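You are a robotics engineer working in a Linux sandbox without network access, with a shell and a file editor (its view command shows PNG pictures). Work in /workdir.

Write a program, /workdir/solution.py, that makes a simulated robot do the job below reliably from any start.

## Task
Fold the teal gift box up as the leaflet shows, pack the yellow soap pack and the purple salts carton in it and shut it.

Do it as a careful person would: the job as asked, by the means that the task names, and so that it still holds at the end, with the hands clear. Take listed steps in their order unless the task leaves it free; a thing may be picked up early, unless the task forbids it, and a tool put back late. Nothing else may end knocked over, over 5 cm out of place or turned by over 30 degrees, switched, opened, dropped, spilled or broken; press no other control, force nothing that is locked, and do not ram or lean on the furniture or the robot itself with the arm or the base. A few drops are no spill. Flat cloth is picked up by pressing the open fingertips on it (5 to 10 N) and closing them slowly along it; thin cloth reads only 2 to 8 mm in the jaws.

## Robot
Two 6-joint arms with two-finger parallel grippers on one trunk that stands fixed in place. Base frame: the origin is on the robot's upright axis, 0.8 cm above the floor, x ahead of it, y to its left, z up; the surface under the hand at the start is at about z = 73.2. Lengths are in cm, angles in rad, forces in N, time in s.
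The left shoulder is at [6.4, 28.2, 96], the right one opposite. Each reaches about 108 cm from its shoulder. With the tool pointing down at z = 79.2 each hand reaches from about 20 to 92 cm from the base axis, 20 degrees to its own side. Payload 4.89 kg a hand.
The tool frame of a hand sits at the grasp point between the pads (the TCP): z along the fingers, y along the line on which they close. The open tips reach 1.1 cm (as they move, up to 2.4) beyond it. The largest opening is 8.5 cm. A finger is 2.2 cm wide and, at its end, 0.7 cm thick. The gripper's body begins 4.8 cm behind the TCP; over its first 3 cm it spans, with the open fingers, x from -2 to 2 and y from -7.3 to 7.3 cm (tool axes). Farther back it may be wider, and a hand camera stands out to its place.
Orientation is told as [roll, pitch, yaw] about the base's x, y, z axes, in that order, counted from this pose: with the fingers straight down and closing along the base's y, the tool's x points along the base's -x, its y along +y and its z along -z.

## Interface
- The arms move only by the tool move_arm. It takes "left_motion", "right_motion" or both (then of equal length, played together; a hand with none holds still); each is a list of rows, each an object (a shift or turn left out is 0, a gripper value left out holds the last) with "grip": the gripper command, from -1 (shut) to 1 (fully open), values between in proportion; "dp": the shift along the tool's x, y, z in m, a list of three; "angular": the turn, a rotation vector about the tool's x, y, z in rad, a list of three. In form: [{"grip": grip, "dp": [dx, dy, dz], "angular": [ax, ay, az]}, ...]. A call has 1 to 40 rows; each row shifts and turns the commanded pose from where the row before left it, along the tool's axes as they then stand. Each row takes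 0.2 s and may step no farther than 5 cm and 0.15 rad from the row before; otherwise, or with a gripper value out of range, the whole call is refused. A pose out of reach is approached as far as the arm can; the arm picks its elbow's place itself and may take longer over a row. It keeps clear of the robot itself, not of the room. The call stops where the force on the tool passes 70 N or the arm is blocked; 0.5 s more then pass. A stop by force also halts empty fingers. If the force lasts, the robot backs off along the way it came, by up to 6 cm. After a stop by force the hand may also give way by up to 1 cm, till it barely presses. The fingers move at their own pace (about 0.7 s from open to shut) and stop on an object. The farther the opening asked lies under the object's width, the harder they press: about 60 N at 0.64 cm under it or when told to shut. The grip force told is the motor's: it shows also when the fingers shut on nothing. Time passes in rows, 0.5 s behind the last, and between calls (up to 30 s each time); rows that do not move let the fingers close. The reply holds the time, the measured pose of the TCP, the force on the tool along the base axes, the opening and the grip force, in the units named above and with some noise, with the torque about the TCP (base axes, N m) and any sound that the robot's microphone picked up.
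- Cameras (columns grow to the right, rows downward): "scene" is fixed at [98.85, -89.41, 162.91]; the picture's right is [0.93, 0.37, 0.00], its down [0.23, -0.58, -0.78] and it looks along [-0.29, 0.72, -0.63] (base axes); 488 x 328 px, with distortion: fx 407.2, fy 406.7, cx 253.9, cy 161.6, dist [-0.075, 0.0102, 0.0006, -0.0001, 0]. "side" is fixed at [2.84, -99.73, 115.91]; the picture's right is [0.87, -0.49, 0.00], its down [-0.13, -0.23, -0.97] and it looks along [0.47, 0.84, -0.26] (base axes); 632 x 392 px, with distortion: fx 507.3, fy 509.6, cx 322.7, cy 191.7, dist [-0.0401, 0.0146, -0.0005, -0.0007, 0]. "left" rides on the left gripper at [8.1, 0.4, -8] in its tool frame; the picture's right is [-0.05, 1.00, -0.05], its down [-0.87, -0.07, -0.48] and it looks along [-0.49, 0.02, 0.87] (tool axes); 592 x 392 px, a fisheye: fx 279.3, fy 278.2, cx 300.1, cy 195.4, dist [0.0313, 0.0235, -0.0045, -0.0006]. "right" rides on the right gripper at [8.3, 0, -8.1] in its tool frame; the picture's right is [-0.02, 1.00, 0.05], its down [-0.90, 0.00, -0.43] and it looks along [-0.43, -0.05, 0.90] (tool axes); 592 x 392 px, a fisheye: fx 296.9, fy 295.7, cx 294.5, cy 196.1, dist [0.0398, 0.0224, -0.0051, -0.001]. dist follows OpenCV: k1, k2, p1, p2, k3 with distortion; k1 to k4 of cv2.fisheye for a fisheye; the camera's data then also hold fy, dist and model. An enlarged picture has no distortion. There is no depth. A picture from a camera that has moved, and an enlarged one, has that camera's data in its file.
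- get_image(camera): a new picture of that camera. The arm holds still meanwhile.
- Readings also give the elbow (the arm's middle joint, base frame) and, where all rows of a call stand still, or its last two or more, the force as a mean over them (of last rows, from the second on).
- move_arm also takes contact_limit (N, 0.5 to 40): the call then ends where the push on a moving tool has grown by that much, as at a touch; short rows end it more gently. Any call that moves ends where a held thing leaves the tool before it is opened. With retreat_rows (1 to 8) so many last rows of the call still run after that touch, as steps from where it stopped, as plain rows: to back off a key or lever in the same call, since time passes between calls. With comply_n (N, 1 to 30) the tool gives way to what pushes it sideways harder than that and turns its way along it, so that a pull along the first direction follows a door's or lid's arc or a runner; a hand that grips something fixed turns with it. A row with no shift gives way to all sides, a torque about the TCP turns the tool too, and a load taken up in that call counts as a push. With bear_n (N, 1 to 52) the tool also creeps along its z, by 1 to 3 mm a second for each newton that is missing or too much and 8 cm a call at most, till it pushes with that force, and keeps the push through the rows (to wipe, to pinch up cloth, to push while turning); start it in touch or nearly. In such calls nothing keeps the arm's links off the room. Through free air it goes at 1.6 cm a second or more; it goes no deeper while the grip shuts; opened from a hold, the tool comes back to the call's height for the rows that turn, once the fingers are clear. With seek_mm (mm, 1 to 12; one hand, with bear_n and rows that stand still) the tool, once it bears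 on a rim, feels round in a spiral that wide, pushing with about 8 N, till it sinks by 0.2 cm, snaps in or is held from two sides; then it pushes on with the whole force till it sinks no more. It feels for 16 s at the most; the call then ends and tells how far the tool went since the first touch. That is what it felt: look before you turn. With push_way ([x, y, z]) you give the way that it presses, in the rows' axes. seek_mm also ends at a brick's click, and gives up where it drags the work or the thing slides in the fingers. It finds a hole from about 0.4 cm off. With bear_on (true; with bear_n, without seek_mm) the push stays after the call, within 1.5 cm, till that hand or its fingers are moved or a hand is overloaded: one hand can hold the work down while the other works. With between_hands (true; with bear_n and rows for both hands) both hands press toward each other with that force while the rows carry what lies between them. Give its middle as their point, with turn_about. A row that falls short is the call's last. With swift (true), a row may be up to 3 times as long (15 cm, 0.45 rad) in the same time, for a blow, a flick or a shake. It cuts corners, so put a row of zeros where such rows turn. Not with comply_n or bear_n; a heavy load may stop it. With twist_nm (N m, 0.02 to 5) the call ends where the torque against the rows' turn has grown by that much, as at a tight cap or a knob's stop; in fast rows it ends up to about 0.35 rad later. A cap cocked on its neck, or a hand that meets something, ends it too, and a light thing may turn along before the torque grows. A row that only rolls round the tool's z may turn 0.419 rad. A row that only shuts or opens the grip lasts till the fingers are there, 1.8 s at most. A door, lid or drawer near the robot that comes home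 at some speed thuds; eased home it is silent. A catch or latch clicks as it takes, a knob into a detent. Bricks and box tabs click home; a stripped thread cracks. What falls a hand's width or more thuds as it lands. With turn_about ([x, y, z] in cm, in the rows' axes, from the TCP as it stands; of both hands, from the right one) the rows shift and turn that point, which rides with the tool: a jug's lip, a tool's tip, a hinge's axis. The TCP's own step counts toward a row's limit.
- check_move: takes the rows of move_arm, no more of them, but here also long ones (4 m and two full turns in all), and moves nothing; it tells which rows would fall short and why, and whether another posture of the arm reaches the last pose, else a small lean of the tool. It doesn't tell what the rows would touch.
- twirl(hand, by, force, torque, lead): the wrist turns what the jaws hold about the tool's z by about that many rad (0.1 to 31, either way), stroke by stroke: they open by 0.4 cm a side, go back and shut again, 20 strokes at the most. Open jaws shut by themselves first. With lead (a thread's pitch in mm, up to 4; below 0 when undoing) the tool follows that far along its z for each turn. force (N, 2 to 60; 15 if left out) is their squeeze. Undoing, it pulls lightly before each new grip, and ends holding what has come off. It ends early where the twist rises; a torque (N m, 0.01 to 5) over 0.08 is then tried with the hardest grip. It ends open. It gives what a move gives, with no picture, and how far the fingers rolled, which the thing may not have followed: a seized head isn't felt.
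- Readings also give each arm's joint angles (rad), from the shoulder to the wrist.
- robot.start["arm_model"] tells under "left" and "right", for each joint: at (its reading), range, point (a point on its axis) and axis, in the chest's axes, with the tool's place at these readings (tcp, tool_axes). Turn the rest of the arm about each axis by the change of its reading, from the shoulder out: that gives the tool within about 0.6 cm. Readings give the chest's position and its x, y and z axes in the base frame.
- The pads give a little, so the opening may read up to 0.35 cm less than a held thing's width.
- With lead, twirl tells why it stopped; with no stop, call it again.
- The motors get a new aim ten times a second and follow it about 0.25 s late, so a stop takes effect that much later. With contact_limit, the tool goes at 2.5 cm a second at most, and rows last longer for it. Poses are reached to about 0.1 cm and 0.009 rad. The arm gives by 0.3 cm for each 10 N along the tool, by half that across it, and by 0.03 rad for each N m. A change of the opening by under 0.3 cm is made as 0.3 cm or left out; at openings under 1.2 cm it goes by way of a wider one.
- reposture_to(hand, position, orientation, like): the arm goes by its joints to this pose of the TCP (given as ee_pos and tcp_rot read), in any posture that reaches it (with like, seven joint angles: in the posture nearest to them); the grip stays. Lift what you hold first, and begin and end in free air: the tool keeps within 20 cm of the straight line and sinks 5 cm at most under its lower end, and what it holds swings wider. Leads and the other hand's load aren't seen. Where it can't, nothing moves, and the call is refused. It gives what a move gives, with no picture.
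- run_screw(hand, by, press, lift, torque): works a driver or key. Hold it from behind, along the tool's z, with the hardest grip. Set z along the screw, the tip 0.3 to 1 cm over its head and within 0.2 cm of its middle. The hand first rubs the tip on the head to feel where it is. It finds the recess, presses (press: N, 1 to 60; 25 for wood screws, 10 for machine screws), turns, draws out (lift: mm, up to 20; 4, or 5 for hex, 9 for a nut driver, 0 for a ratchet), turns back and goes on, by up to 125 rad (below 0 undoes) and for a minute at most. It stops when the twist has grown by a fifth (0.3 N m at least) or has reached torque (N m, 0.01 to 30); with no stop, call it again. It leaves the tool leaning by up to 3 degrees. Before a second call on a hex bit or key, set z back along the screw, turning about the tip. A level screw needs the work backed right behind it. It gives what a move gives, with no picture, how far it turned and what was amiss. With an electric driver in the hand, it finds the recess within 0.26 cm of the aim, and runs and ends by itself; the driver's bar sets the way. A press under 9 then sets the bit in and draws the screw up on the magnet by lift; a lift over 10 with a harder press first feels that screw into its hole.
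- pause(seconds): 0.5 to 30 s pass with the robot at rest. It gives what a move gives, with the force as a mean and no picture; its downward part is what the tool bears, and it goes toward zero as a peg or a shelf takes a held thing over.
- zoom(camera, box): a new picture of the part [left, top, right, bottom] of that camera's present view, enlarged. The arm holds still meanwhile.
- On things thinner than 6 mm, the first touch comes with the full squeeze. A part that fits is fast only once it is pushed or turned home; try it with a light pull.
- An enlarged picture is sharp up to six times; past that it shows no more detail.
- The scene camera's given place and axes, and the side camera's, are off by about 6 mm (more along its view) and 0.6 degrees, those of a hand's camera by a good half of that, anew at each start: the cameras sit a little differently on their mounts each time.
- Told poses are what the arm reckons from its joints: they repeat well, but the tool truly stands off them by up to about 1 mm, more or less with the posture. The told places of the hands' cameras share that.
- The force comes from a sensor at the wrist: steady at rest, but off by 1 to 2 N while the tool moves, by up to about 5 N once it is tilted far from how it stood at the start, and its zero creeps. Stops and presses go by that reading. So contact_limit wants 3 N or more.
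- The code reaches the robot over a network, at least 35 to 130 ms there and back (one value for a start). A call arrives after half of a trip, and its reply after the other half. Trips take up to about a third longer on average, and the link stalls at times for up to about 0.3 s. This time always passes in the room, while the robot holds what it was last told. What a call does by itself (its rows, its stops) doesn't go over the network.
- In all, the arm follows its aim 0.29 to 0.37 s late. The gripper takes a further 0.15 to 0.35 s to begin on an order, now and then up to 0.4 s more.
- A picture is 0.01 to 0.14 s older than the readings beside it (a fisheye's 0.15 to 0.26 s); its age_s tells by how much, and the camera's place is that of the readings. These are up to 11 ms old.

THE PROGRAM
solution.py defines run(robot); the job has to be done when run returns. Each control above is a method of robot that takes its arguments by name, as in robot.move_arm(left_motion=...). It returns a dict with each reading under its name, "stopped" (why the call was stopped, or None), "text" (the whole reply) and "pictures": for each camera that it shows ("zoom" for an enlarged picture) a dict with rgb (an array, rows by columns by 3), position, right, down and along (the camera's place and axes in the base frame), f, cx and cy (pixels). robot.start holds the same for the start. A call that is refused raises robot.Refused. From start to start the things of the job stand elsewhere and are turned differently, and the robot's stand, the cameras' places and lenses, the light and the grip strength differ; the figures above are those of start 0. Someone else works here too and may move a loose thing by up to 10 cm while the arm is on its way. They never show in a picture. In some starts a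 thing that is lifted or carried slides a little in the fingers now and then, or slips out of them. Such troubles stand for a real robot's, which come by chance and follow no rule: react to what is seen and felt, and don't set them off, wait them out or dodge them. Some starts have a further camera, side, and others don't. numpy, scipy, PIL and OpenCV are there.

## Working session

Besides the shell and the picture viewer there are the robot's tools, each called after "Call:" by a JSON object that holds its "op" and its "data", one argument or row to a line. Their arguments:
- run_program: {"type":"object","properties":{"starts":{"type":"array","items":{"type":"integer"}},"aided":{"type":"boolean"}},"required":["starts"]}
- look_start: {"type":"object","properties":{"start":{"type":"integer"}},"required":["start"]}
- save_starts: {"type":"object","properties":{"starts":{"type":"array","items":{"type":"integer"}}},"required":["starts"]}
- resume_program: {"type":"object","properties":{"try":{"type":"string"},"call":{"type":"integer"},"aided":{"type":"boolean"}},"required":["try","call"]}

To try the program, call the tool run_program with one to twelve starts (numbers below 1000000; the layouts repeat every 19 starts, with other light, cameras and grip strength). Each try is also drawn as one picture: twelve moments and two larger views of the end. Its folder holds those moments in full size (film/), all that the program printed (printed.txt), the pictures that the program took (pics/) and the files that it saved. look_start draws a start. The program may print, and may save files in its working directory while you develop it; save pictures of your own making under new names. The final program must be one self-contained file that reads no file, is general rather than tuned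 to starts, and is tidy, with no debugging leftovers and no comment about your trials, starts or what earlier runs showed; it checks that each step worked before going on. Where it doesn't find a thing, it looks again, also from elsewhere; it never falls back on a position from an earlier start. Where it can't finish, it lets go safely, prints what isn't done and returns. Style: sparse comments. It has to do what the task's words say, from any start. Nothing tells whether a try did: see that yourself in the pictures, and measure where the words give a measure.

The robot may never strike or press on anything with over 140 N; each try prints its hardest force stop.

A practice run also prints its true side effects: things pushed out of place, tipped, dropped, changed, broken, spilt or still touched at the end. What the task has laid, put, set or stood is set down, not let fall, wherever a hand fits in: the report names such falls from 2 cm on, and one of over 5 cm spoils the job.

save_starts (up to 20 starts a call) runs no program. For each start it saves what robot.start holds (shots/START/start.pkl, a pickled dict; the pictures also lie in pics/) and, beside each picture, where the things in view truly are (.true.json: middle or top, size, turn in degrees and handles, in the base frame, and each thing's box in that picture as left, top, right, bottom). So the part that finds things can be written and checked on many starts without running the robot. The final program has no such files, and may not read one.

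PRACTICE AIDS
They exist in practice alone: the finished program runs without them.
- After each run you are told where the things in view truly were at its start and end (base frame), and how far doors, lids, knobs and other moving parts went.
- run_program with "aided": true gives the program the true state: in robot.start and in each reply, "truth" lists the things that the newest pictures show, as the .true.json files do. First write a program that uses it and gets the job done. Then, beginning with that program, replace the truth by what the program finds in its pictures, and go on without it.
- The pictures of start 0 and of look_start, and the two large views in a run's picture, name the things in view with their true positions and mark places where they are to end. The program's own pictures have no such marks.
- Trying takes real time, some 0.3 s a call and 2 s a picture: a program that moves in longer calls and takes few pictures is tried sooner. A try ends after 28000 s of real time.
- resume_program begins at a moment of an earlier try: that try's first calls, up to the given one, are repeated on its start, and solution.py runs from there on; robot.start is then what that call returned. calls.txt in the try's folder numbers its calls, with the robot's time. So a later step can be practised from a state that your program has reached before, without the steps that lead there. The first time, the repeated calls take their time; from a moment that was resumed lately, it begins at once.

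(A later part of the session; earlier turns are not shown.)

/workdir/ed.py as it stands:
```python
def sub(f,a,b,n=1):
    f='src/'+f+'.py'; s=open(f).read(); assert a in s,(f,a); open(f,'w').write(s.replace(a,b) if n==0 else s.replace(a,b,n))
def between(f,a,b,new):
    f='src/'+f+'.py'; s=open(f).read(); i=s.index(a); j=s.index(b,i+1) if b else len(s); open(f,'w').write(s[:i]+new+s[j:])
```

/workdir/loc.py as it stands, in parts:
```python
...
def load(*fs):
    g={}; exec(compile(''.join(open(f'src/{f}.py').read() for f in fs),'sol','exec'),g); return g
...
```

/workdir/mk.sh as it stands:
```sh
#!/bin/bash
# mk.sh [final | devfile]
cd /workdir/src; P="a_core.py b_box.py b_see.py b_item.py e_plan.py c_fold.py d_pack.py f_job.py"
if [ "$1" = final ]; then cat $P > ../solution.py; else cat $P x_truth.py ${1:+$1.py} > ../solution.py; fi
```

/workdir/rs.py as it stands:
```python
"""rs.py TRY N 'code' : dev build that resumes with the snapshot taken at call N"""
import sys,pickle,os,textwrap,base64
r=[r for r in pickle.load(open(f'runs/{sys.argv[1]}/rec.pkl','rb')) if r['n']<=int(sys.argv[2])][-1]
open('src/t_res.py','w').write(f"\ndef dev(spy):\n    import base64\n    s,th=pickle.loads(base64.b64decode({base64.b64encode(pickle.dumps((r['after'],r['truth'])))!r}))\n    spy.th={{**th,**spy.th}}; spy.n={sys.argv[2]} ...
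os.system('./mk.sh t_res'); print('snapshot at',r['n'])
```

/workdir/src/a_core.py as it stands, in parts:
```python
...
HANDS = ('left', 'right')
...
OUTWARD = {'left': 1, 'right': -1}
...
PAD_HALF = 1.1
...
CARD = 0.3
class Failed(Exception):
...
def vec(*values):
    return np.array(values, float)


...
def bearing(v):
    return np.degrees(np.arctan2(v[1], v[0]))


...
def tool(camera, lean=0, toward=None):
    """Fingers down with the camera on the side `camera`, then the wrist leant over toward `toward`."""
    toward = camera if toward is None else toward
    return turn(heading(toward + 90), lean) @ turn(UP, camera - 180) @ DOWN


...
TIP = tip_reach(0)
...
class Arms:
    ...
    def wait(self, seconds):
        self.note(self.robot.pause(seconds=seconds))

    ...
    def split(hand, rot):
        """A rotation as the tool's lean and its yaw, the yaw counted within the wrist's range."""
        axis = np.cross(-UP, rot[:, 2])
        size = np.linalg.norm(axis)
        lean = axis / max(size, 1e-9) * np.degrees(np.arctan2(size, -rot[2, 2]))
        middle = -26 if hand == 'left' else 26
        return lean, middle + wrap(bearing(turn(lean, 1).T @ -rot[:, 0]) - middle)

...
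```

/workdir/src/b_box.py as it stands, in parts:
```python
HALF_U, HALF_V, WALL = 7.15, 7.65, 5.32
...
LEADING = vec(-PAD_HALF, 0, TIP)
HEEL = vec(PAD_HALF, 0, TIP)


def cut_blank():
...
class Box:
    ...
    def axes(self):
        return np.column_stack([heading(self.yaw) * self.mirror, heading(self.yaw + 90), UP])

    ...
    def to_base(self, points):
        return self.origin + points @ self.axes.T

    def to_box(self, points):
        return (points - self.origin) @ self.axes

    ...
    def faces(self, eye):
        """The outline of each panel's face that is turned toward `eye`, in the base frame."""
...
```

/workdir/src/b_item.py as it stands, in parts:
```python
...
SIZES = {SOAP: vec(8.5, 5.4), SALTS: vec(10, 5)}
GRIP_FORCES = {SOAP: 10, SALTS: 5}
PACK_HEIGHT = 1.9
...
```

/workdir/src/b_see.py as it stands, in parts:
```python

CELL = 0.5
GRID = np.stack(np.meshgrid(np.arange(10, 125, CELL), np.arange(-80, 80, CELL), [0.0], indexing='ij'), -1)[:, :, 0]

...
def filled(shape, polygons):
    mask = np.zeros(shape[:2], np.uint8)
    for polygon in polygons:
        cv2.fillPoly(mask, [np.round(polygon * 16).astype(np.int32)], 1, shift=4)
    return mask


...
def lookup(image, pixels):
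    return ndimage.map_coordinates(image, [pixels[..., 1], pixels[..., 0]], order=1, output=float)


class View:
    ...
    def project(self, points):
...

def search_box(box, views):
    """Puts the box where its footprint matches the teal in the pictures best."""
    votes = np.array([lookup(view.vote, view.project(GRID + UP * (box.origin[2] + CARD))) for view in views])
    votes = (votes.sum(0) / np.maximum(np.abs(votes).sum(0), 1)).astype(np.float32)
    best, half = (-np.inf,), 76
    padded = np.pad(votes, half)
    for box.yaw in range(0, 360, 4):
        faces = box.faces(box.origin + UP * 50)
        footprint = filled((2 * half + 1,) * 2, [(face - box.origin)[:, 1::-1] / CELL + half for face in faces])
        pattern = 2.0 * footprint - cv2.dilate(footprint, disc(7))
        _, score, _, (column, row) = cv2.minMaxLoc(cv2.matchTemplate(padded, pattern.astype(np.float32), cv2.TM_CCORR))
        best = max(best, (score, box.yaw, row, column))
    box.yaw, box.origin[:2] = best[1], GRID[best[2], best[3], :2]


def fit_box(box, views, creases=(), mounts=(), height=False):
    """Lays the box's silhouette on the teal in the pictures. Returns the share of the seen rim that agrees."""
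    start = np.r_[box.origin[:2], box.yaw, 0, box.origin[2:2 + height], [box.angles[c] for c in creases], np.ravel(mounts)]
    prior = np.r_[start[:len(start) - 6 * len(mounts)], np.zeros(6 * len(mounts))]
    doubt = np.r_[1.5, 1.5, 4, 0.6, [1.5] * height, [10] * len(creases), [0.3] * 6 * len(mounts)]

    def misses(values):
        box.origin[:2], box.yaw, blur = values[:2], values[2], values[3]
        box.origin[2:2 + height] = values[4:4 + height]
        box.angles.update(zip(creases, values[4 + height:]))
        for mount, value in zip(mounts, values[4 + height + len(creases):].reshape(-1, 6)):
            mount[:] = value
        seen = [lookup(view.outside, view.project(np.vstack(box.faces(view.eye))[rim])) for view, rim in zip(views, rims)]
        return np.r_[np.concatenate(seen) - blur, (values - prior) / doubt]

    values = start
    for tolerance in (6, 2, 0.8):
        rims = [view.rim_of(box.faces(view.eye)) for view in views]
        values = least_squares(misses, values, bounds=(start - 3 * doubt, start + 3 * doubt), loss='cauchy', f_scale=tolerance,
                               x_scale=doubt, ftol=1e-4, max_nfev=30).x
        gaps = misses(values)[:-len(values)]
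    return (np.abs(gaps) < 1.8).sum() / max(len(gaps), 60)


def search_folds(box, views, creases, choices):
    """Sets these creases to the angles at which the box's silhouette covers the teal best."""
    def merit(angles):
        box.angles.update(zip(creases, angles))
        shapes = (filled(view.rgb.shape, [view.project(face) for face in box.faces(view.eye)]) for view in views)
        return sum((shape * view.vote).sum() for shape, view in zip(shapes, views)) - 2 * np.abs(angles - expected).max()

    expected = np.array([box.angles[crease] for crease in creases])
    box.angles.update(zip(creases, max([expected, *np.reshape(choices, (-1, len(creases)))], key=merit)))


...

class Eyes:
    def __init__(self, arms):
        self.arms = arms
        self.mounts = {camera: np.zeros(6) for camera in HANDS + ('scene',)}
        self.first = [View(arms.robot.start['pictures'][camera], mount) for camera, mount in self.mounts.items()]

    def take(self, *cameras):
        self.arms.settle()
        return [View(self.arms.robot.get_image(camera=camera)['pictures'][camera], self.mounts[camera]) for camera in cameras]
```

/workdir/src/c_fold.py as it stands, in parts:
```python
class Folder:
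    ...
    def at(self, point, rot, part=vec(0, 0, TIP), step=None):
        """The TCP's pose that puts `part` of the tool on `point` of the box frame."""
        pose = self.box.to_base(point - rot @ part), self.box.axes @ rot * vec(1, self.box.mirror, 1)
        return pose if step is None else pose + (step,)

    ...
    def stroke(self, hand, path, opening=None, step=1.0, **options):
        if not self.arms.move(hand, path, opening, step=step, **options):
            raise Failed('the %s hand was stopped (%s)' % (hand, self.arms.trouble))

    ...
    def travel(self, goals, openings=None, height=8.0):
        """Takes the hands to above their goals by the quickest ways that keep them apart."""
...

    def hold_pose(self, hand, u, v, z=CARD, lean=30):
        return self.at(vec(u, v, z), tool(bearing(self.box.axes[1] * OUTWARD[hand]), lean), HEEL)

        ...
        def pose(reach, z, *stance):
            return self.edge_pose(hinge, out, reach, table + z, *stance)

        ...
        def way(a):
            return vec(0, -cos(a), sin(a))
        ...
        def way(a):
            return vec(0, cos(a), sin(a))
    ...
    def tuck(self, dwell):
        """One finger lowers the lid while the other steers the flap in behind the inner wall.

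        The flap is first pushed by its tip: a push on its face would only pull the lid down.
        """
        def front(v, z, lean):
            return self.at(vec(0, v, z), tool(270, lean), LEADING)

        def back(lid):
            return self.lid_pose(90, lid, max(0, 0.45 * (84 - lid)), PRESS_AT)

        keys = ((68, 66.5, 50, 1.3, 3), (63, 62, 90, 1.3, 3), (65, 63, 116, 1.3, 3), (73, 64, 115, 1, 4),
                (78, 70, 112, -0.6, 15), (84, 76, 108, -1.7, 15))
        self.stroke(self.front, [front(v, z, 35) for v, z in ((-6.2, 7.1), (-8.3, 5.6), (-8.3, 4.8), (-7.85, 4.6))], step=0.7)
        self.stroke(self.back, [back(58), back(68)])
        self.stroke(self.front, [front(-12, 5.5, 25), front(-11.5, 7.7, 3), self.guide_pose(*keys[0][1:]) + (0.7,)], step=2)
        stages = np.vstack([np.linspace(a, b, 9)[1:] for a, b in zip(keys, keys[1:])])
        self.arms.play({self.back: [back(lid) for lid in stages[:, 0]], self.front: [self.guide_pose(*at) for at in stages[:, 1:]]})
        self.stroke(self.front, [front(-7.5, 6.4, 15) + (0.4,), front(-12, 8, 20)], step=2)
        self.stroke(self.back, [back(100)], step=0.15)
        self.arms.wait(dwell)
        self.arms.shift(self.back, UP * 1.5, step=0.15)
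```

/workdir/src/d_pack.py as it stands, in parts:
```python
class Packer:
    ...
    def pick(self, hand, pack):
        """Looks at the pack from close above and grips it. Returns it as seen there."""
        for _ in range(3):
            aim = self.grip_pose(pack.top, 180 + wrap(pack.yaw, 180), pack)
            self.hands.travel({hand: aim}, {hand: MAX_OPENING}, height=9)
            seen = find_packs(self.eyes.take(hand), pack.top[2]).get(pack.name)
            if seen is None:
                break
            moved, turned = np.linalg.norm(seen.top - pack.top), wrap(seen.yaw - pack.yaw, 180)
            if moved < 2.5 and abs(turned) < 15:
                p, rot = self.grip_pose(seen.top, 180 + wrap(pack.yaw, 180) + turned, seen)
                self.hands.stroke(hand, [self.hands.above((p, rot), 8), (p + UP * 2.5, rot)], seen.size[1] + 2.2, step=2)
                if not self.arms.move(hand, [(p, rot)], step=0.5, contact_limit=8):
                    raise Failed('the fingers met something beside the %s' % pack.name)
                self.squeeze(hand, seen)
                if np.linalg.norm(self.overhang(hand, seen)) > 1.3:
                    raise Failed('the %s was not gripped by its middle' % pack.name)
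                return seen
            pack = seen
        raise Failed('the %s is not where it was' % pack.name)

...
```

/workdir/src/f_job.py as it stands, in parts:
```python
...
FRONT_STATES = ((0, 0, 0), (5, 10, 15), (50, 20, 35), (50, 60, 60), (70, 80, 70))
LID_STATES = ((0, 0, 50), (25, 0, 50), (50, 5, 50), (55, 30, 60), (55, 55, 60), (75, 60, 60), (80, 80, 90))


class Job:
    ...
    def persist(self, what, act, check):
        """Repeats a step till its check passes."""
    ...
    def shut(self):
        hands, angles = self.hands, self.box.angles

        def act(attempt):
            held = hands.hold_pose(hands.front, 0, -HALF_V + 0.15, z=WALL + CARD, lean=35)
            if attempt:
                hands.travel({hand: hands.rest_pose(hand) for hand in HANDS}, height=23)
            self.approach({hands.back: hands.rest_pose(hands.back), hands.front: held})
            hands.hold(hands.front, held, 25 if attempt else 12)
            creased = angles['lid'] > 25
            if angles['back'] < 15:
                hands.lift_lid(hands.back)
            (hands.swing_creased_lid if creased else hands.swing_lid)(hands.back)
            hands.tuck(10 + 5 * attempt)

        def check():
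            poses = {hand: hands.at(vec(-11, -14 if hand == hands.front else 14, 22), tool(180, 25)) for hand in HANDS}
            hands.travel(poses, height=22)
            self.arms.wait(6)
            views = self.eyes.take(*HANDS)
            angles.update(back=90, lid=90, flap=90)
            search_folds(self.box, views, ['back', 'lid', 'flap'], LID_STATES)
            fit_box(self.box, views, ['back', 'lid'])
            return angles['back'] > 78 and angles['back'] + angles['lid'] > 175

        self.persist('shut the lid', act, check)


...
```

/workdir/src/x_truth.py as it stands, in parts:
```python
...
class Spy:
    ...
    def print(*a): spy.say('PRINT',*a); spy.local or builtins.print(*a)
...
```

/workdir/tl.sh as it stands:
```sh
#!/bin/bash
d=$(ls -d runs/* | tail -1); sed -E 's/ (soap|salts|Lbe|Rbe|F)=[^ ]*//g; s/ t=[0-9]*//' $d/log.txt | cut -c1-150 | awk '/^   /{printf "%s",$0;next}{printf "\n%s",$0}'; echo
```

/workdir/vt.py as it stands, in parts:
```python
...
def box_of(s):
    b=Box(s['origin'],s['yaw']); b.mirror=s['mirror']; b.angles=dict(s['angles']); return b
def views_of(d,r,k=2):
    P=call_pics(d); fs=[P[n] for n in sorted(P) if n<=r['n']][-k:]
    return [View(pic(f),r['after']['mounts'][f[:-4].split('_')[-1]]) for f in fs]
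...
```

Call:
{"op": "resume_program", "data": {
  "try": "046_start41",
  "call": 245,
  "aided": true
}}

```text
start 41: the program ran to its end; ended at 559 s after 23 calls; force stops 0; side effects: none; picture: runs/050_start41/film.png
truly, at the start (base frame, cm): teal gift box middle [71.0, 6.3, 74.8], turned 103.0 degrees; yellow soap pack middle [70.9, 31.7, 75.6], turned -39.0 degrees; teal gift box inside top [70.8, 6.3, 75.0], turned 103.0 degrees; purple salts carton middle [66.5, -38.4, 75.6], turned -56.0 degrees; teal gift box right back ear middle [58.8, 13.6, 74.8], turned to 0.0 degrees (shut 90.0, open 0.0); teal gift box right side middle [68.8, 15.9, 74.8], turned to -0.0 degrees (shut 90.0, open 0.0); teal gift box right lid wing middle [49.1, 10.3, 74.8], turned to 0.0 degrees (shut 90.0, open 0.0); teal gift box left lid wing middle [53.0, -6.7, 74.8], turned to 0.0 degrees (shut 90.0, open 0.0); teal gift box left back ear middle [63.1, -5.5, 74.8], turned to 0.0 degrees (shut 90.0, open 0.0); teal gift box right front ear middle [78.8, 18.2, 74.8], turned to -0.0 degrees (shut 90.0, open 0.0); teal gift box back wall middle [60.9, 4.0, 74.8], turned to -0.0 degrees (shut 90.0, open 0.0); teal gift box lid middle [51.3, 1.8, 74.8], turned to 0.0 degrees (shut 90.0, open 0.0); teal gift box left side middle [73.1, -3.2, 74.8], turned to -0.0 degrees (shut 90.0, open 0.0); teal gift box front wall middle [81.0, 8.6, 74.8], turned to -0.0 degrees (shut 90.0, open 0.0); teal gift box lid flap middle [42.2, -0.2, 74.8], turned to 0.0 degrees (shut 90.0, open 0.0)
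truly, at the end (base frame, cm): teal gift box middle [59.4, 9.0, 74.8], turned -180.0 degrees; yellow soap pack middle [59.2, 11.5, 75.9], turned 0.0 degrees; teal gift box inside top [59.4, 8.8, 75.0], turned -180.0 degrees; purple salts carton middle [59.4, 5.9, 75.9], turned 0.0 degrees; teal gift box wall top middle [59.3, 16.4, 80.1], turned to 87.2 degrees (shut 90.0, open 0.0); teal gift box right front ear middle [55.1, 16.3, 77.5], turned to 89.6 degrees (shut 90.0, open 0.0); teal gift box right back ear middle [55.1, 1.6, 77.5], turned to 89.5 degrees (shut 90.0, open 0.0); teal gift box front wall middle [59.3, 16.7, 77.5], turned to 89.5 degrees (shut 90.0, open 0.0); teal gift box back wall middle [59.4, 1.2, 77.5], turned to 87.8 degrees (shut 90.0, open 0.0); teal gift box inner wall middle [59.3, 16.0, 77.5], turned to 92.0 degrees (shut 90.0, open 0.0); teal gift box right lid wing middle [52.8, 8.5, 77.8], turned to 93.6 degrees (shut 90.0, open 0.0); teal gift box lid flap middle [59.3, 15.5, 77.3], turned to 85.2 degrees (shut 90.0, open 0.0); teal gift box right side middle [52.2, 9.0, 77.5], turned to 89.7 degrees (shut 90.0, open 0.0); teal gift box lid middle [59.4, 8.3, 79.8], turned to 94.6 degrees (shut 90.0, open 0.0); teal gift box left front ear middle [63.6, 16.4, 77.5], turned to 89.6 degrees (shut 90.0, open 0.0); teal gift box left back ear middle [63.6, 1.7, 77.5], turned to 89.5 degrees (shut 90.0, open 0.0)
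truly, parts that move: teal gift box right back ear turns from 90 (shut) to 0 (open) degrees: 0 at the start, -69.4 to 149.9 on the way, 89.5 at the end; teal gift box right side turns from 90 (shut) to 0 (open) degrees: -0 at the start, -0 to 158.1 on the way, 89.7 at the end; teal gift box right lid wing turns from 90 (shut) to 0 (open) degrees: 0 at the start, 0 to 157.9 on the way, 93.6 at the end; teal gift box left lid wing turns from 90 (shut) to 0 (open) degrees: 0 at the start, 0 to 161.7 on the way, 95.9 at the end; teal gift box left back ear turns from 90 (shut) to 0 (open) degrees: 0 at the start, -70.5 to 149.3 on the way, 89.5 at the end; teal gift box right front ear turns from 90 (shut) to 0 (open) degrees: -0 at the start, -69.5 to 151.2 on the way, 89.6 at the end; teal gift box back wall turns from 90 (shut) to 0 (open) degrees: -0 at the start, -0.7 to 90.5 on the way, 87.8 at the end; teal gift box lid turns from 90 (shut) to 0 (open) degrees: 0 at the start, -0.6 to 94.6 on the way, 94.6 at the end
```

```bash
cd /workdir && ./tl.sh
```

```text
246 staged Ls=89 Rs=89 Lfe=90 Rfe=90 T=87 I=92 B=90 lid=49 Lw=96 Rw=94 fl=48 box=59.3,8.7,-180
247 staged lid=66 box=59.3,8.9,-180
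248 staged lid=64 fl=49
249 staged lid=62 fl=69 rF=0,-0,4      lap 1.7 psi -48
250 staged lid=60 fl=89 rF=-0,-2,4      lap 1.8 psi -31
251 staged fl=102 rF=-0,-2,5      lap 1.9 psi -18
252 staged fl=115 box=59.3,9.0,-180 rF=-0,-2,5      lap 1.9 psi -4
253 staged lid=61 lF=-0,4,-0 rF=-2,-4,11      lap 1.6 psi -3
254 staged lid=63 box=59.4,9.0,-180 lF=-0,5,-0 rF=-3,-5,13      lap 1.3 psi -2
255 staged lid=71 fl=116 rF=2,-0,6      lap -0.6 psi 6
256 staged lid=73 fl=114 rF=-0,-2,8      lap -1.2 psi 7
257 staged lid=77 fl=112 rF=-1,-2,6      lap -1.8 psi 8
258 staged lid=78 fl=109 rF=-1,-3,7      lap -2.1 psi 7
259 staged B=89 lid=83 fl=94
260 staged Ls=90 Rs=90 B=88 lid=94 fl=85 rF=-2,-1,12
261 tuck rF=-2,-1,11
262 staged lid=95
263 staged
264 dev
265 settle
268 dev
```

```bash
cd /workdir && python3 - <<'E'
from ed import *
sub('b_box',"HEEL = vec(PAD_HALF, 0, TIP)\n","HEEL = vec(PAD_HALF, 0, TIP)\nSOLE = vec(-0.3, 0, TIP)\n")
sub('c_fold',"""        self.stroke(self.front, [front(v, z, 35) for v, z in ((-6.2, 7.1), (-8.3, 5.6), (-8.3, 4.8), (-7.85, 4.6))], step=0.7)
""","""        p, rot = self.arms.pose(self.front)
        self.stroke(self.front, [(p, rot), self.at(self.box.to_box(p + rot @ SOLE), tool(270, 48), SOLE)])
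""")
sub('c_fold',"[front(-12, 5.5, 25), front","[front(-11.5, 6.6, 35), front")
sub('c_fold','''        The flap is first pushed by its tip: a push on its face would only pull the lid down.
''','''        Till the lid is well down its spring would drive the box off, so the holding finger only rolls out of the
        flap's way. It then pushes the flap by the tip, and lets it slide no sooner than it hangs straight down.
''')
sub('f_job',"held = hands.hold_pose(hands.front, 0, -HALF_V + 0.15, z=WALL + CARD, lean=35)","held = hands.at(vec(0, -HALF_V, WALL + CARD), tool(270, 24), SOLE)")
sub('c_fold',"""    def hold_pose(self, hand, u, v, z=CARD, lean=30):
        return self.at(vec(u, v, z), tool(bearing(self.box.axes[1] * OUTWARD[hand]), lean), HEEL)""","""    def hold_pose(self, hand, u, v):
        return self.at(vec(u, v, CARD), tool(bearing(self.box.axes[1] * OUTWARD[hand]), 30), HEEL)""")
E
grep -n "hold_pose" src/[a-f]_*.py; python3 rs.py 046_start14 233 "job.shut()"
```

```text
src/c_fold.py:57:    def hold_pose(self, hand, u, v):
src/d_pack.py:92:        held = hands.hold_pose(hands.back, 0, LID_START + 5)
src/f_job.py:178:            held = hands.hold_pose(holder, *hold_at)
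src/f_job.py:236:                        held = hands.hold_pose(holder, 0, -sv * 3)
src/f_job.py:259:            held = hands.hold_pose(hands.back, 0, 3.5)
snapshot at 233
```

Call:
{"op": "resume_program", "data": {
  "try": "046_start14",
  "call": 233,
  "aided": true
}}

```text
start 14: the program ran to its end; ended at 563 s after 28 calls; force stops 0; side effects: none; picture: runs/051_start14/film.png
truly, at the start (base frame, cm): teal gift box middle [69.7, 3.9, 74.6], turned 49.0 degrees; yellow soap pack middle [70.4, -29.0, 75.4], turned 150.0 degrees; teal gift box inside top [69.6, 4.0, 74.7], turned 49.0 degrees; purple salts carton middle [71.3, 39.5, 75.4], turned -20.0 degrees; teal gift box right lid wing middle [59.8, 23.8, 74.6], turned to 0.0 degrees (shut 90.0, open 0.0); teal gift box left side middle [63.3, -3.6, 74.6], turned to -0.0 degrees (shut 90.0, open 0.0); teal gift box right back ear middle [68.3, 18.0, 74.6], turned to 0.0 degrees (shut 90.0, open 0.0); teal gift box left front ear middle [71.1, -10.2, 74.6], turned to -0.0 degrees (shut 90.0, open 0.0); teal gift box left back ear middle [55.5, 3.1, 74.6], turned to 0.0 degrees (shut 90.0, open 0.0); teal gift box lid middle [54.4, 17.0, 74.6], turned to 0.0 degrees (shut 90.0, open 0.0); teal gift box back wall middle [61.9, 10.6, 74.6], turned to -0.0 degrees (shut 90.0, open 0.0); teal gift box lid flap middle [47.3, 23.0, 74.6], turned to 0.0 degrees (shut 90.0, open 0.0); teal gift box right side middle [76.1, 11.4, 74.6], turned to -0.0 degrees (shut 90.0, open 0.0); teal gift box front wall middle [77.6, -2.8, 74.6], turned to -0.0 degrees (shut 90.0, open 0.0); teal gift box left lid wing middle [48.5, 10.6, 74.6], turned to 0.0 degrees (shut 90.0, open 0.0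); towel middle [87.5, 48.1, 77.0], its own corners [[88.1, 38.8, 74.7], [93.7, 47.6, 74.7], [92.8, 59.4, 74.7], [82.2, 40.4, 77.7]], 20% lying open
truly, at the end (base frame, cm): teal gift box middle [59.9, -8.5, 74.6], turned 3.0 degrees; yellow soap pack middle [60.0, -11.2, 75.7], turned -178.0 degrees; teal gift box inside top [59.9, -8.4, 74.7], turned 3.0 degrees; purple salts carton middle [59.6, -5.6, 75.7], turned 3.0 degrees; teal gift box wall top middle [60.3, -15.9, 79.9], turned to 88.2 degrees (shut 90.0, open 0.0); teal gift box left front ear middle [56.0, -16.1, 77.2], turned to 89.6 degrees (shut 90.0, open 0.0); teal gift box left back ear middle [55.4, -1.4, 77.2], turned to 89.5 degrees (shut 90.0, open 0.0); teal gift box front wall middle [60.3, -16.2, 77.2], turned to 89.5 degrees (shut 90.0, open 0.0); teal gift box back wall middle [59.6, -0.8, 77.2], turned to 87.8 degrees (shut 90.0, open 0.0); teal gift box inner wall middle [60.2, -15.5, 77.3], turned to 91.0 degrees (shut 90.0, open 0.0); teal gift box left lid wing middle [53.4, -8.4, 77.5], turned to 94.5 degrees (shut 90.0, open 0.0); teal gift box lid flap middle [60.2, -15.1, 77.0], turned to 84.9 degrees (shut 90.0, open 0.0); teal gift box left side middle [52.8, -8.9, 77.2], turned to 89.7 degrees (shut 90.0, open 0.0); teal gift box lid middle [59.9, -7.8, 79.5], turned to 94.8 degrees (shut 90.0, open 0.0); teal gift box right front ear middle [64.5, -15.7, 77.2], turned to 89.6 degrees (shut 90.0, open 0.0); teal gift box right back ear middle [63.8, -1.0, 77.2], turned to 89.5 degrees (shut 90.0, open 0.0)
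truly, parts that move: teal gift box right lid wing turns from 90 (shut) to 0 (open) degrees: 0 at the start, 0 to 161.3 on the way, 95.3 at the end; teal gift box left side turns from 90 (shut) to 0 (open) degrees: -0 at the start, -0 to 157.7 on the way, 89.7 at the end; teal gift box right back ear turns from 90 (shut) to 0 (open) degrees: 0 at the start, -69.6 to 149.4 on the way, 89.5 at the end; teal gift box left front ear turns from 90 (shut) to 0 (open) degrees: -0 at the start, -67.8 to 152.4 on the way, 89.6 at the end; teal gift box left back ear turns from 90 (shut) to 0 (open) degrees: 0 at the start, -67.8 to 149.2 on the way, 89.5 at the end; teal gift box lid turns from 90 (shut) to 0 (open) degrees: 0 at the start, -0.7 to 94.8 on the way, 94.8 at the end; teal gift box back wall turns from 90 (shut) to 0 (open) degrees: -0 at the start, -1 to 90.5 on the way, 87.8 at the end; teal gift box lid flap turns from 90 (shut) to 0 (open) degrees: 0 at the start, 0 to 107.4 on the way, 84.9 at the end
```

```bash
cd /workdir && ./tl.sh
```

```text
234 travel Ls=89 Rs=89 Lfe=90 Rfe=90 T=88 I=91 Lw=95 Rw=96 fl=50 box=59.8,-8.4,3 rF=3,2,-2
235 settle rF=3,1,-2
237 hold box=59.9,-8.4,3 rF=2,2,11
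238 travel w=3.48/0
239 lift_lid w=3.48/0
240 lift_lid Lw=96 w=0.29/52
241 lift_lid lid=4 box=59.9,-8.5,3 TILT1 TILT1 TILT1 lF=-0,5,-3 w=0.29/52
242 lift_lid lid=3 TILT1 lF=-0,4,-3 rF=5,-1,10
243 lift_lid lid=-1 box=59.9,-8.4,3 w=0.29/52
244 lift_lid lid=0 Lw=95 w=2.99/0
245 lift_lid w=2.99/0
246 travel B=23 box=59.9,-8.5,3
247 swing_lid B=89 lid=6 lF=1,1,3
248 swing_lid B=90 lid=47 box=59.9,-8.6,3 lF=1,4,2
249 tuck lid=46 box=59.9,-8.7,3 rF=6,1,1
250 tuck lid=65 box=60.0,-8.6,3 lF=0,3,2
251 tuck lid=64 fl=52 box=60.0,-8.7,3
252 tuck lid=78 fl=107 box=60.0,-8.5,3 lF=2,3,8 rF=3,-0,-3
253 tuck B=87 lid=85 fl=92 box=59.9,-8.7,3 rF=3,1,-2
254 tuck Ls=90 Rs=90 B=88 lid=95 Lw=94 Rw=95 fl=85 box=59.9,-8.6,3 lF=-1,2,12
255 tuck box=60.0,-8.6,3 lF=-1,1,12 rF=3,1,-2
256 tuck box=59.9,-8.5,3
258 check
259 settle
  == shut n=261 err [ 0.09 -0.1 ] -0.3 B=87/88 lid=93/95 fl=90/85 Rs=90/90 Rw=97/95 Ls=90/90 Lw=96/94
```

```bash
cd /workdir; cat > t2.py <<'E'
from vt import *
for d in sorted(glob.glob('runs/04[156]_*')+glob.glob('runs/051*')):
    R=pickle.load(open(d+'/rec.pkl','rb')); r=R[-1]
    s=r['before'] if r['tag'].startswith('shut') else r['after']
    b=box_of(s); V=views_of(d,dict(r,n=9999)); b.angles.update(back=90,lid=90,flap=90)
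    search_folds(b,V,['back','lid','flap'],LID_STATES); q=fit_box(b,V,['back','lid'])
    print(d,r['tag'],'%.2f'%q,'%.0f %.0f'%(b.angles['back'],b.angles['lid']),b.origin[:2]-s['origin'][:2])
E
python3 t2.py
```

```text
runs/041_start1 shut 0.98 87 93 [ 0.2 -0.3]
runs/041_start19 measure 0.95 0.21 120 64 [2.92 4.5 ]
runs/041_start29 shut 0.98 88 92 [-0.   -0.01]
runs/041_start3 measure 0.95 0.27 115 60 [0.9 4.5]
runs/041_start4 shut 0.93 88 91 [0.22 0.01]
runs/041_start6 shut 0.98 88 92 [ 0.1  -0.21]
runs/045_start11 shut 0.97 86 94 [ 0.15 -0.62]
runs/045_start13 shut 0.98 87 92 [0.13 0.04]
runs/045_start5 shut 0.98 86 94 [0.02 0.63]
runs/045_start7 shut 0.97 85 95 [0.15 0.83]
runs/045_start8 shut 0.99 86 93 [0.22 0.4 ]
runs/045_start9 shut 0.98 88 92 [0.04 0.12]
runs/046_start0 shut 0.99 87 93 [0.12 0.18]
runs/046_start14 shut 0.20 120 62 [ 2.15 -4.5 ]
runs/046_start16 shut 0.99 89 91 [0.08 0.06]
runs/046_start17 measure 0.95 0.78 54 54 [ 0.69 -1.1 ]
runs/046_start18 shut 0.98 88 91 [0.1  0.09]
runs/046_start21 shut 0.98 87 93 [0.2  0.29]
runs/046_start4 shut 0.98 89 91 [ 0.09 -0.04]
runs/046_start41 shut 0.99 87 93 [0.1  0.49]
runs/051_start14 shut 0.98 87 93 [ 0.06 -0.05]
```

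```bash
cd /workdir && python3 - <<'E'
from ed import *
sub('b_see','''def search_box(box, views):''','''def search_box(box, views, yaws=range(0, 360, 4)):''')
sub('b_see',"for box.yaw in range(0, 360, 4):","for box.yaw in yaws:")
between('b_see',"def fit_box","        seen = [lookup(view.outside",'''def fit_box(box, views, creases=(), mounts=()):
    """Lays the box's silhouette on the teal in the pictures. Returns the share of the seen rim that agrees."""
    start = np.r_[box.origin[:2], box.yaw, 0, [box.angles[c] for c in creases], np.ravel(mounts)]
    prior = np.r_[start[:4 + len(creases)], np.zeros(6 * len(mounts))]
    doubt = np.r_[1.5, 1.5, 4, 0.6, [10] * len(creases), [0.3] * 6 * len(mounts)]

    def misses(values):
        box.origin[:2], box.yaw, blur = values[:2], values[2], values[3]
        box.angles.update(zip(creases, values[4:]))
        for mount, value in zip(mounts, values[4 + len(creases):].reshape(-1, 6)):
            mount[:] = value
''')
sub('b_see','''class Eyes:''','''def search_lid(box, views):
    """Finds how far the lid is shut, and where the box is if it has slid off. Returns how well that agrees."""
    def agreement(state):
        box.angles.update(zip(creases, state))
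        search_box(box, views, yaws)
        return [fit_box(box, views, creases[:2]) for _ in range(2)][-1]

    creases, yaws = ['back', 'lid', 'flap'], box.yaw + np.arange(-16, 17, 4)
    box.angles.update(dict.fromkeys(creases, 90))
    search_folds(box, views, creases, LID_STATES)
    share = fit_box(box, views, creases[:2])
    return share if share > 0.7 else agreement(max(LID_STATES, key=agreement))


class Eyes:''')
sub('f_job','''LID_STATES = ((0, 0, 50), (25, 0, 50), (50, 5, 50), (55, 30, 60), (55, 55, 60), (75, 60, 60), (80, 80, 90))
''','')
sub('b_see',"CELL = 0.5\n","LID_STATES = ((0, 0, 50), (25, 0, 50), (50, 5, 50), (45, 25, 50), (55, 55, 20), (55, 55, 60), (75, 60, 60), (80, 80, 90), (90, 90, 90))\nCELL = 0.5\n")
between('f_job',"""            poses = {hand: hands.at(vec(-11""","        self.persist('shut the lid'",'''            for _ in range(3):
                poses = {hand: hands.at(vec(-11, -14 if hand == hands.front else 14, 22), tool(180, 25)) for hand in HANDS}
                hands.travel(poses, height=22)
                self.arms.wait(6)
                if search_lid(self.box, self.eyes.take(*HANDS)) > 0.6:
                    return 78 < angles['back'] < 98 and angles['back'] + angles['lid'] > 175
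            raise Failed('the box does not look as it should')

''')
sub('b_item',"SALTS: 5}","SALTS: 4.5}")
E
cat > t2.py <<'E'
from vt import *
for d in ['runs/041_start19','runs/041_start3','runs/046_start14','runs/046_start17','runs/046_start4','runs/049_start14']:
    R=pickle.load(open(d.replace('049','046')+'/rec.pkl','rb')); r=R[-1]
    s=r['before'] if r['tag'].startswith('shut') else r['after']
    b=box_of(s); V=views_of(d,dict(r,n=9999)); t0=time.time(); q=search_lid(b,V)
    print(d,'%.2f'%q,'%.0f %.0f'%(b.angles['back'],b.angles['lid']),b.origin[:2],'%.0f'%b.yaw,[l for l in open(d+'/log.txt').read().split() if l.startswith('box=')][-1],'%.0fs'%(time.time()-t0))
E
python3 t2.py
```

```text
runs/041_start19 0.84 108 55 [106.03  -0.93] 170 box=54.0,29.2,-176 8s
runs/041_start3 0.47 89 63 [105.02 -13.05] 223 box=56.9,27.7,-175 6s
runs/046_start14 0.53 94 66 [110.67  19.59] 32 box=61.0,-28.8,3 6s
runs/046_start17 0.91 55 53 [51.76 -7.59] -4 box=51.7,-7.7,-4 0s
runs/046_start4 0.98 89 91 [58.87  8.44] 181 box=58.8,8.4,-178 0s
runs/049_start14 0.58 -7 38 [123.   -15.26] -2 box=60.4,-20.3,3 6s
```

```bash
cd /workdir && python3 - <<'E'
from ed import *
sub('b_see','''def search_box(box, views, yaws=range(0, 360, 4)):''','''def search_box(box, views):''')
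sub('b_see',"for box.yaw in yaws:","for box.yaw in range(0, 360, 4):")
between('b_see',"def search_folds","    expected = np.array",'''def coverage(box, views):
    """The teal pixels inside the box's silhouette, less the other ones."""
    return sum((filled(view.rgb.shape, [view.project(face) for face in box.faces(view.eye)]) * view.vote).sum() for view in views)


def search_folds(box, views, creases, choices):
    """Sets these creases to the angles at which the box's silhouette covers the teal best."""
    def merit(angles):
        box.angles.update(zip(creases, angles))
        return coverage(box, views) - 2 * np.abs(angles - expected).max()

''')
between('b_see',"def search_lid","class Eyes",'''def search_lid(box, views):
    """Finds how far the lid is shut, and where the box is if it has slid off. Returns how well that agrees."""
    def merit(guess):
        box.origin[:], state = guess
        box.angles.update(zip(creases, state))
        return coverage(box, views)

    creases = ['back', 'lid', 'flap']
    around = [box.to_base(vec(u, v, 0)) for u in range(-9, 10, 3) for v in range(-24, 10, 3)]
    for places in ([box.origin.copy()], around):
        merit(max(itertools.product(places, LID_STATES), key=merit))
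        yaw, share = box.yaw, fit_box(box, views, creases[:2])
        if share > 0.7:
            break
        box.yaw = yaw
    return share


''')
E
python3 t2.py
```

```text
runs/041_start19 0.86 49 57 [54.05 29.37] 184 box=54.0,29.2,-176 3s
runs/041_start3 0.79 48 59 [56.83 27.99] 186 box=56.9,27.7,-175 3s
runs/046_start14 0.95 41 16 [ 61.09 -28.96] 3 box=61.0,-28.8,3 2s
runs/046_start17 0.91 55 53 [51.76 -7.59] -4 box=51.7,-7.7,-4 0s
runs/046_start4 0.98 89 91 [58.87  8.44] 181 box=58.8,8.4,-178 0s
runs/049_start14 0.94 46 17 [ 60.47 -20.41] 3 box=60.4,-20.3,3 3s
```

```bash
cd /workdir && ./mk.sh && timeout 500 python3 loc2.py 4 survey,fold_sides "dict(K=0.7)" 2>&1 | tail -3 | cut -c1-200
```

```text
66 bend t=121 box=57.8,8.2,-180 lF=-4,-0,36 rF=20,-2,33 base/L back ear 150, base/L front ear 141, L side/R_pad 38, back wall/L back ear 38, front wall/L front ear 35 GAP(1.9, 'L_cpla', 'R_cplb')
67 bend t=123 Ls=91 Lfe=0 Lbe=0 base/L back ear 149, base/L front ear 140, L side/R_pad 37, back wall/L back ear 37, front wall/L front ear 35 GAP(1.8, 'L_cpla', 'R_cplb')
  == measure 1.00 n=69 err [0. 0.] 0.0 Ls=91/91 Lbe=0/0 Lfe=0/0 Rs=91/91 Rbe=0/0 Rfe=0/0
```

Call:
{"op": "run_program", "data": {
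  "starts": [18,58,59,62,63,64,67,69,71,72,74,75],
  "aided": true
}}

```text
start 18: the program ran to its end; ended at 575 s after 258 calls; force stops 0; side effects: none; picture: runs/052_start18/film.png
truly, at the start (base frame, cm): teal gift box middle [49.8, 6.8, 74.4], turned 162.0 degrees; yellow soap pack middle [48.9, -29.3, 75.2], turned -82.0 degrees; teal gift box inside top [49.7, 6.6, 74.6], turned 162.0 degrees; purple salts carton middle [51.2, 44.6, 75.2], turned -91.0 degrees; teal gift box left back ear middle [56.0, -6.0, 74.4], turned to 0.0 degrees (shut 90.0, open 0.0); teal gift box left lid wing middle [51.9, -15.4, 74.4], turned to 0.0 degrees (shut 90.0, open 0.0); teal gift box back wall middle [46.6, -3.1, 74.4], turned to -0.0 degrees (shut 90.0, open 0.0); teal gift box lid middle [43.7, -12.4, 74.4], turned to 0.0 degrees (shut 90.0, open 0.0); teal gift box left side middle [59.1, 3.8, 74.4], turned to -0.0 degrees (shut 90.0, open 0.0); teal gift box lid flap middle [40.9, -21.3, 74.4], turned to 0.0 degrees (shut 90.0, open 0.0); teal gift box right lid wing middle [35.3, -10.1, 74.4], turned to 0.0 degrees (shut 90.0, open 0.0); teal gift box right back ear middle [37.3, -0.1, 74.4], turned to 0.0 degrees (shut 90.0, open 0.0); towel middle [71.1, 52.9, 76.9], its own corners [[72.2, 43.6, 74.6], [77.3, 52.7, 74.6], [75.6, 64.4, 74.6], [66.3, 44.8, 77.6]], 20% lying open; teal gift box inner wall middle [54.7, 22.3, 74.4], turned to 0.0 degrees (shut 90.0, open 0.0); teal gift box left front ear middle [62.2, 13.6, 74.4], turned to -0.0 degrees (shut 90.0, open 0.0); teal gift box right side middle [40.4, 9.7, 74.4], turned to -0.0 degrees (shut 90.0, open 0.0)
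truly, at the end (base frame, cm): teal gift box middle [50.0, 14.7, 74.4], turned -178.0 degrees; yellow soap pack middle [50.0, 17.5, 75.5], turned 1.0 degrees; teal gift box inside top [50.0, 14.6, 74.6], turned -178.0 degrees; purple salts carton middle [49.9, 12.2, 75.5], turned -178.0 degrees; teal gift box wall top middle [49.8, 22.1, 79.8], turned to 88.4 degrees (shut 90.0, open 0.0); teal gift box right back ear middle [46.0, 7.3, 77.1], turned to 89.6 degrees (shut 90.0, open 0.0); teal gift box right front ear middle [45.6, 22.0, 77.1], turned to 89.6 degrees (shut 90.0, open 0.0); teal gift box back wall middle [50.2, 7.0, 77.1], turned to 89.2 degrees (shut 90.0, open 0.0); teal gift box front wall middle [49.8, 22.4, 77.1], turned to 89.5 degrees (shut 90.0, open 0.0); teal gift box inner wall middle [49.8, 21.7, 77.1], turned to 90.9 degrees (shut 90.0, open 0.0); teal gift box right lid wing middle [43.5, 14.2, 77.4], turned to 95.5 degrees (shut 90.0, open 0.0); teal gift box lid flap middle [49.8, 21.3, 76.9], turned to 86.6 degrees (shut 90.0, open 0.0); teal gift box right side middle [42.9, 14.6, 77.1], turned to 89.6 degrees (shut 90.0, open 0.0); teal gift box lid middle [50.0, 14.2, 79.4], turned to 93.4 degrees (shut 90.0, open 0.0); teal gift box left back ear middle [54.4, 7.5, 77.1], turned to 89.6 degrees (shut 90.0, open 0.0); teal gift box left front ear middle [54.1, 22.2, 77.1], turned to 89.6 degrees (shut 90.0, open 0.0)
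truly, parts that move: teal gift box left back ear turns from 90 (shut) to 0 (open) degrees: 0 at the start, -70.5 to 149.1 on the way, 89.6 at the end; teal gift box left lid wing turns from 90 (shut) to 0 (open) degrees: 0 at the start, 0 to 162 on the way, 96.1 at the end; teal gift box back wall turns from 90 (shut) to 0 (open) degrees: -0 at the start, -1.2 to 90.5 on the way, 89.2 at the end; teal gift box lid turns from 90 (shut) to 0 (open) degrees: 0 at the start, -0.9 to 93.4 on the way, 93.4 at the end; teal gift box left side turns from 90 (shut) to 0 (open) degrees: -0 at the start, -0 to 158.5 on the way, 89.6 at the end; teal gift box lid flap turns from 90 (shut) to 0 (open) degrees: 0 at the start, 0 to 108.2 on the way, 86.6 at the end; teal gift box right lid wing turns from 90 (shut) to 0 (open) degrees: 0 at the start, 0 to 161 on the way, 95.5 at the end; teal gift box right back ear turns from 90 (shut) to 0 (open) degrees: 0 at the start, -68.2 to 149.2 on the way, 89.6 at the end
The box is folded, packed and shut.

start 58: the program ran to its end; ended at 578 s after 255 calls; force stops 0; side effects: none; picture: runs/052_start58/film.png
truly, at the start (base frame, cm): teal gift box middle [71.7, -4.0, 73.6], turned 102.0 degrees; yellow soap pack middle [67.4, 37.2, 74.5], turned -146.0 degrees; teal gift box inside top [71.6, -4.1, 73.8], turned 102.0 degrees; purple salts carton middle [74.1, -34.7, 74.4], turned 69.0 degrees; teal gift box left back ear middle [63.7, -15.7, 73.6], turned to 0.0 degrees (shut 90.0, open 0.0); teal gift box left lid wing middle [53.4, -16.7, 73.6], turned to 0.0 degrees (shut 90.0, open 0.0); teal gift box right side middle [69.7, 5.6, 73.6], turned to -0.0 degrees (shut 90.0, open 0.0);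 teal gift box right front ear middle [79.8, 7.6, 73.6], turned to -0.0 degrees (shut 90.0, open 0.0); teal gift box left side middle [73.7, -13.7, 73.6], turned to -0.0 degrees (shut 90.0, open 0.0); teal gift box right back ear middle [59.7, 3.5, 73.6], turned to 0.0 degrees (shut 90.0, open 0.0); towel middle [86.9, 48.6, 76.0], its own corners [[87.9, 39.3, 73.8], [93.1, 48.3, 73.8], [91.6, 60.0, 73.8], [82.0, 40.5, 76.7]], 20% lying open; teal gift box back wall middle [61.6, -6.1, 73.6], turned to -0.0 degrees (shut 90.0, open 0.0); teal gift box lid middle [52.0, -8.1, 73.6], turned to 0.0 degrees (shut 90.0, open 0.0); teal gift box lid flap middle [42.9, -10.0, 73.6], turned to 0.0 degrees (shut 90.0, open 0.0); yellow t-shirt middle [95.5, -41.3, 77.2], its own corners (two of the hem, then the upper outer ends) [[103.7, -40.0, 74.0], [96.7, -41.6, 74.0], [90.6, -31.2, 74.0], [101.7, -48.4, 74.0]], the middle of its top edge [86.9, -39.3, 74.1], 20% lying open; teal gift box left front ear middle [83.7, -11.6, 73.6], turned to -0.0 degrees (shut 90.0, open 0.0)
truly, at the end (base frame, cm): teal gift box middle [58.8, 8.4, 73.6], turned -178.0 degrees; yellow soap pack middle [58.6, 10.9, 74.8], turned -178.0 degrees; teal gift box inside top [58.8, 8.2, 73.8], turned -178.0 degrees; purple salts carton middle [59.3, 5.3, 74.7], turned 2.0 degrees; teal gift box wall top middle [58.6, 15.7, 78.9], turned to 87.1 degrees (shut 90.0, open 0.0); teal gift box right front ear middle [54.4, 15.5, 76.3], turned to 89.6 degrees (shut 90.0, open 0.0); teal gift box right back ear middle [54.9, 0.9, 76.3], turned to 89.5 degrees (shut 90.0, open 0.0); teal gift box front wall middle [58.6, 16.0, 76.3], turned to 89.5 degrees (shut 90.0, open 0.0); teal gift box back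 wall middle [59.1, 0.6, 76.3], turned to 88.4 degrees (shut 90.0, open 0.0); teal gift box inner wall middle [58.6, 15.3, 76.3], turned to 92.1 degrees (shut 90.0, open 0.0); teal gift box right lid wing middle [52.3, 7.7, 76.6], turned to 95.2 degrees (shut 90.0, open 0.0); teal gift box lid flap middle [58.6, 14.9, 76.1], turned to 85.8 degrees (shut 90.0, open 0.0); teal gift box right side middle [51.7, 8.1, 76.3], turned to 89.6 degrees (shut 90.0, open 0.0); teal gift box lid middle [58.9, 7.7, 78.6], turned to 94.1 degrees (shut 90.0, open 0.0); teal gift box left front ear middle [62.8, 15.8, 76.3], turned to 89.6 degrees (shut 90.0, open 0.0); teal gift box left back ear middle [63.3, 1.2, 76.3], turned to 89.5 degrees (shut 90.0, open 0.0)
truly, parts that move: teal gift box left back ear turns from 90 (shut) to 0 (open) degrees: 0 at the start, -70.8 to 150 on the way, 89.5 at the end; teal gift box left lid wing turns from 90 (shut) to 0 (open) degrees: 0 at the start, 0 to 161.4 on the way, 95.8 at the end; teal gift box right side turns from 90 (shut) to 0 (open) degrees: -0 at the start, -0 to 157.7 on the way, 89.6 at the end; teal gift box right front ear turns from 90 (shut) to 0 (open) degrees: -0 at the start, -68.2 to 150.2 on the way, 89.6 at the end; teal gift box left side turns from 90 (shut) to 0 (open) degrees: -0 at the start, -0 to 158.6 on the way, 89.6 at the end; teal gift box right back ear turns from 90 (shut) to 0 (open) degrees: 0 at the start, -68.1 to 149.1 on the way, 89.5 at the end; teal gift box back wall turns from 90 (shut) to 0 (open) degrees: -0 at the start, -1.3 to 90.5 on the way, 88.4 at the end; teal gift box lid turns from 90 (shut) to 0 (open) degrees: 0 at the start, -1.7 to 94.1 on the way, 94.1 at the end
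The box is folded, packed and shut.

start 59: the program ran to its end; ended at 599 s after 275 calls; force stops 0; side effects: none; picture: runs/052_start59/film.png
truly, at the start (base frame, cm): teal gift box middle [53.4, -2.3, 74.2], turned -60.0 degrees; yellow soap pack middle [66.1, 30.7, 74.9], turned 106.0 degrees; teal gift box inside top [53.5, -2.2, 74.3], turned -60.0 degrees; purple salts carton middle [57.3, -25.9, 75.0], turned 4.0 degrees; teal gift box right front ear middle [49.4, -16.0, 74.2], turned to -0.0 degrees (shut 90.0, open 0.0); teal gift box left lid wing middle [66.7, 15.5, 74.2], turned to 0.0 degrees (shut 90.0, open 0.0); teal gift box right side middle [58.3, -10.8, 74.2], turned to -0.0 degrees (shut 90.0, open 0.0); teal gift box left back ear middle [57.3, 11.3, 74.2], turned to 0.0 degrees (shut 90.0, open 0.0); teal gift box front wall middle [44.5, -7.5, 74.2], turned to -0.0 degrees (shut 90.0, open 0.0); teal gift box wall top middle [41.9, -9.0, 74.2], turned to -0.0 degrees (shut 90.0, open 0.0); teal gift box inner wall middle [39.3, -10.5, 74.2], turned to 0.0 degrees (shut 90.0, open 0.0); teal gift box lid middle [70.8, 7.8, 74.2], turned to 0.0 degrees (shut 90.0, open 0.0); teal gift box right back ear middle [67.2, -5.7, 74.2], turned to 0.0 degrees (shut 90.0, open 0.0); teal gift box left side middle [48.5, 6.2, 74.2], turned to -0.0 degrees (shut 90.0, open 0.0); teal gift box back wall middle [62.3, 2.9, 74.2], turned to -0.0 degrees (shut 90.0, open 0.0); teal gift box lid flap middle [78.9, 12.5, 74.2], turned to 0.0 degrees (shut 90.0, open 0.0)
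truly, at the end (base frame, cm): teal gift box middle [54.8, -7.4, 74.2], turned -1.0 degrees; yellow soap pack middle [54.8, -10.1, 75.2], turned 179.0 degrees; teal gift box inside top [54.8, -7.2, 74.3], turned -1.0 degrees; purple salts carton middle [54.8, -4.5, 75.3], turned -1.0 degrees; teal gift box wall top middle [54.7, -14.8, 79.5], turned to 88.9 degrees (shut 90.0, open 0.0); teal gift box left back ear middle [50.8, 0.0, 76.9], turned to 89.6 degrees (shut 90.0, open 0.0); teal gift box left front ear middle [50.4, -14.6, 76.9], turned to 89.6 degrees (shut 90.0, open 0.0); teal gift box back wall middle [55.0, 0.3, 76.9], turned to 89.7 degrees (shut 90.0, open 0.0); teal gift box front wall middle [54.7, -15.1, 76.9], turned to 89.5 degrees (shut 90.0, open 0.0); teal gift box left lid wing middle [48.4, -7.0, 77.1], turned to 97.3 degrees (shut 90.0, open 0.0); teal gift box inner wall middle [54.7, -14.4, 76.9], turned to 90.4 degrees (shut 90.0, open 0.0); teal gift box left side middle [47.7, -7.2, 76.9], turned to 89.6 degrees (shut 90.0, open 0.0); teal gift box lid flap middle [54.7, -14.0, 76.6], turned to 87.1 degrees (shut 90.0, open 0.0); teal gift box lid middle [54.8, -6.9, 79.2], turned to 92.9 degrees (shut 90.0, open 0.0); teal gift box right back ear middle [59.2, -0.2, 76.9], turned to 89.6 degrees (shut 90.0, open 0.0); teal gift box right front ear middle [58.9, -14.8, 76.9], turned to 89.6 degrees (shut 90.0, open 0.0)
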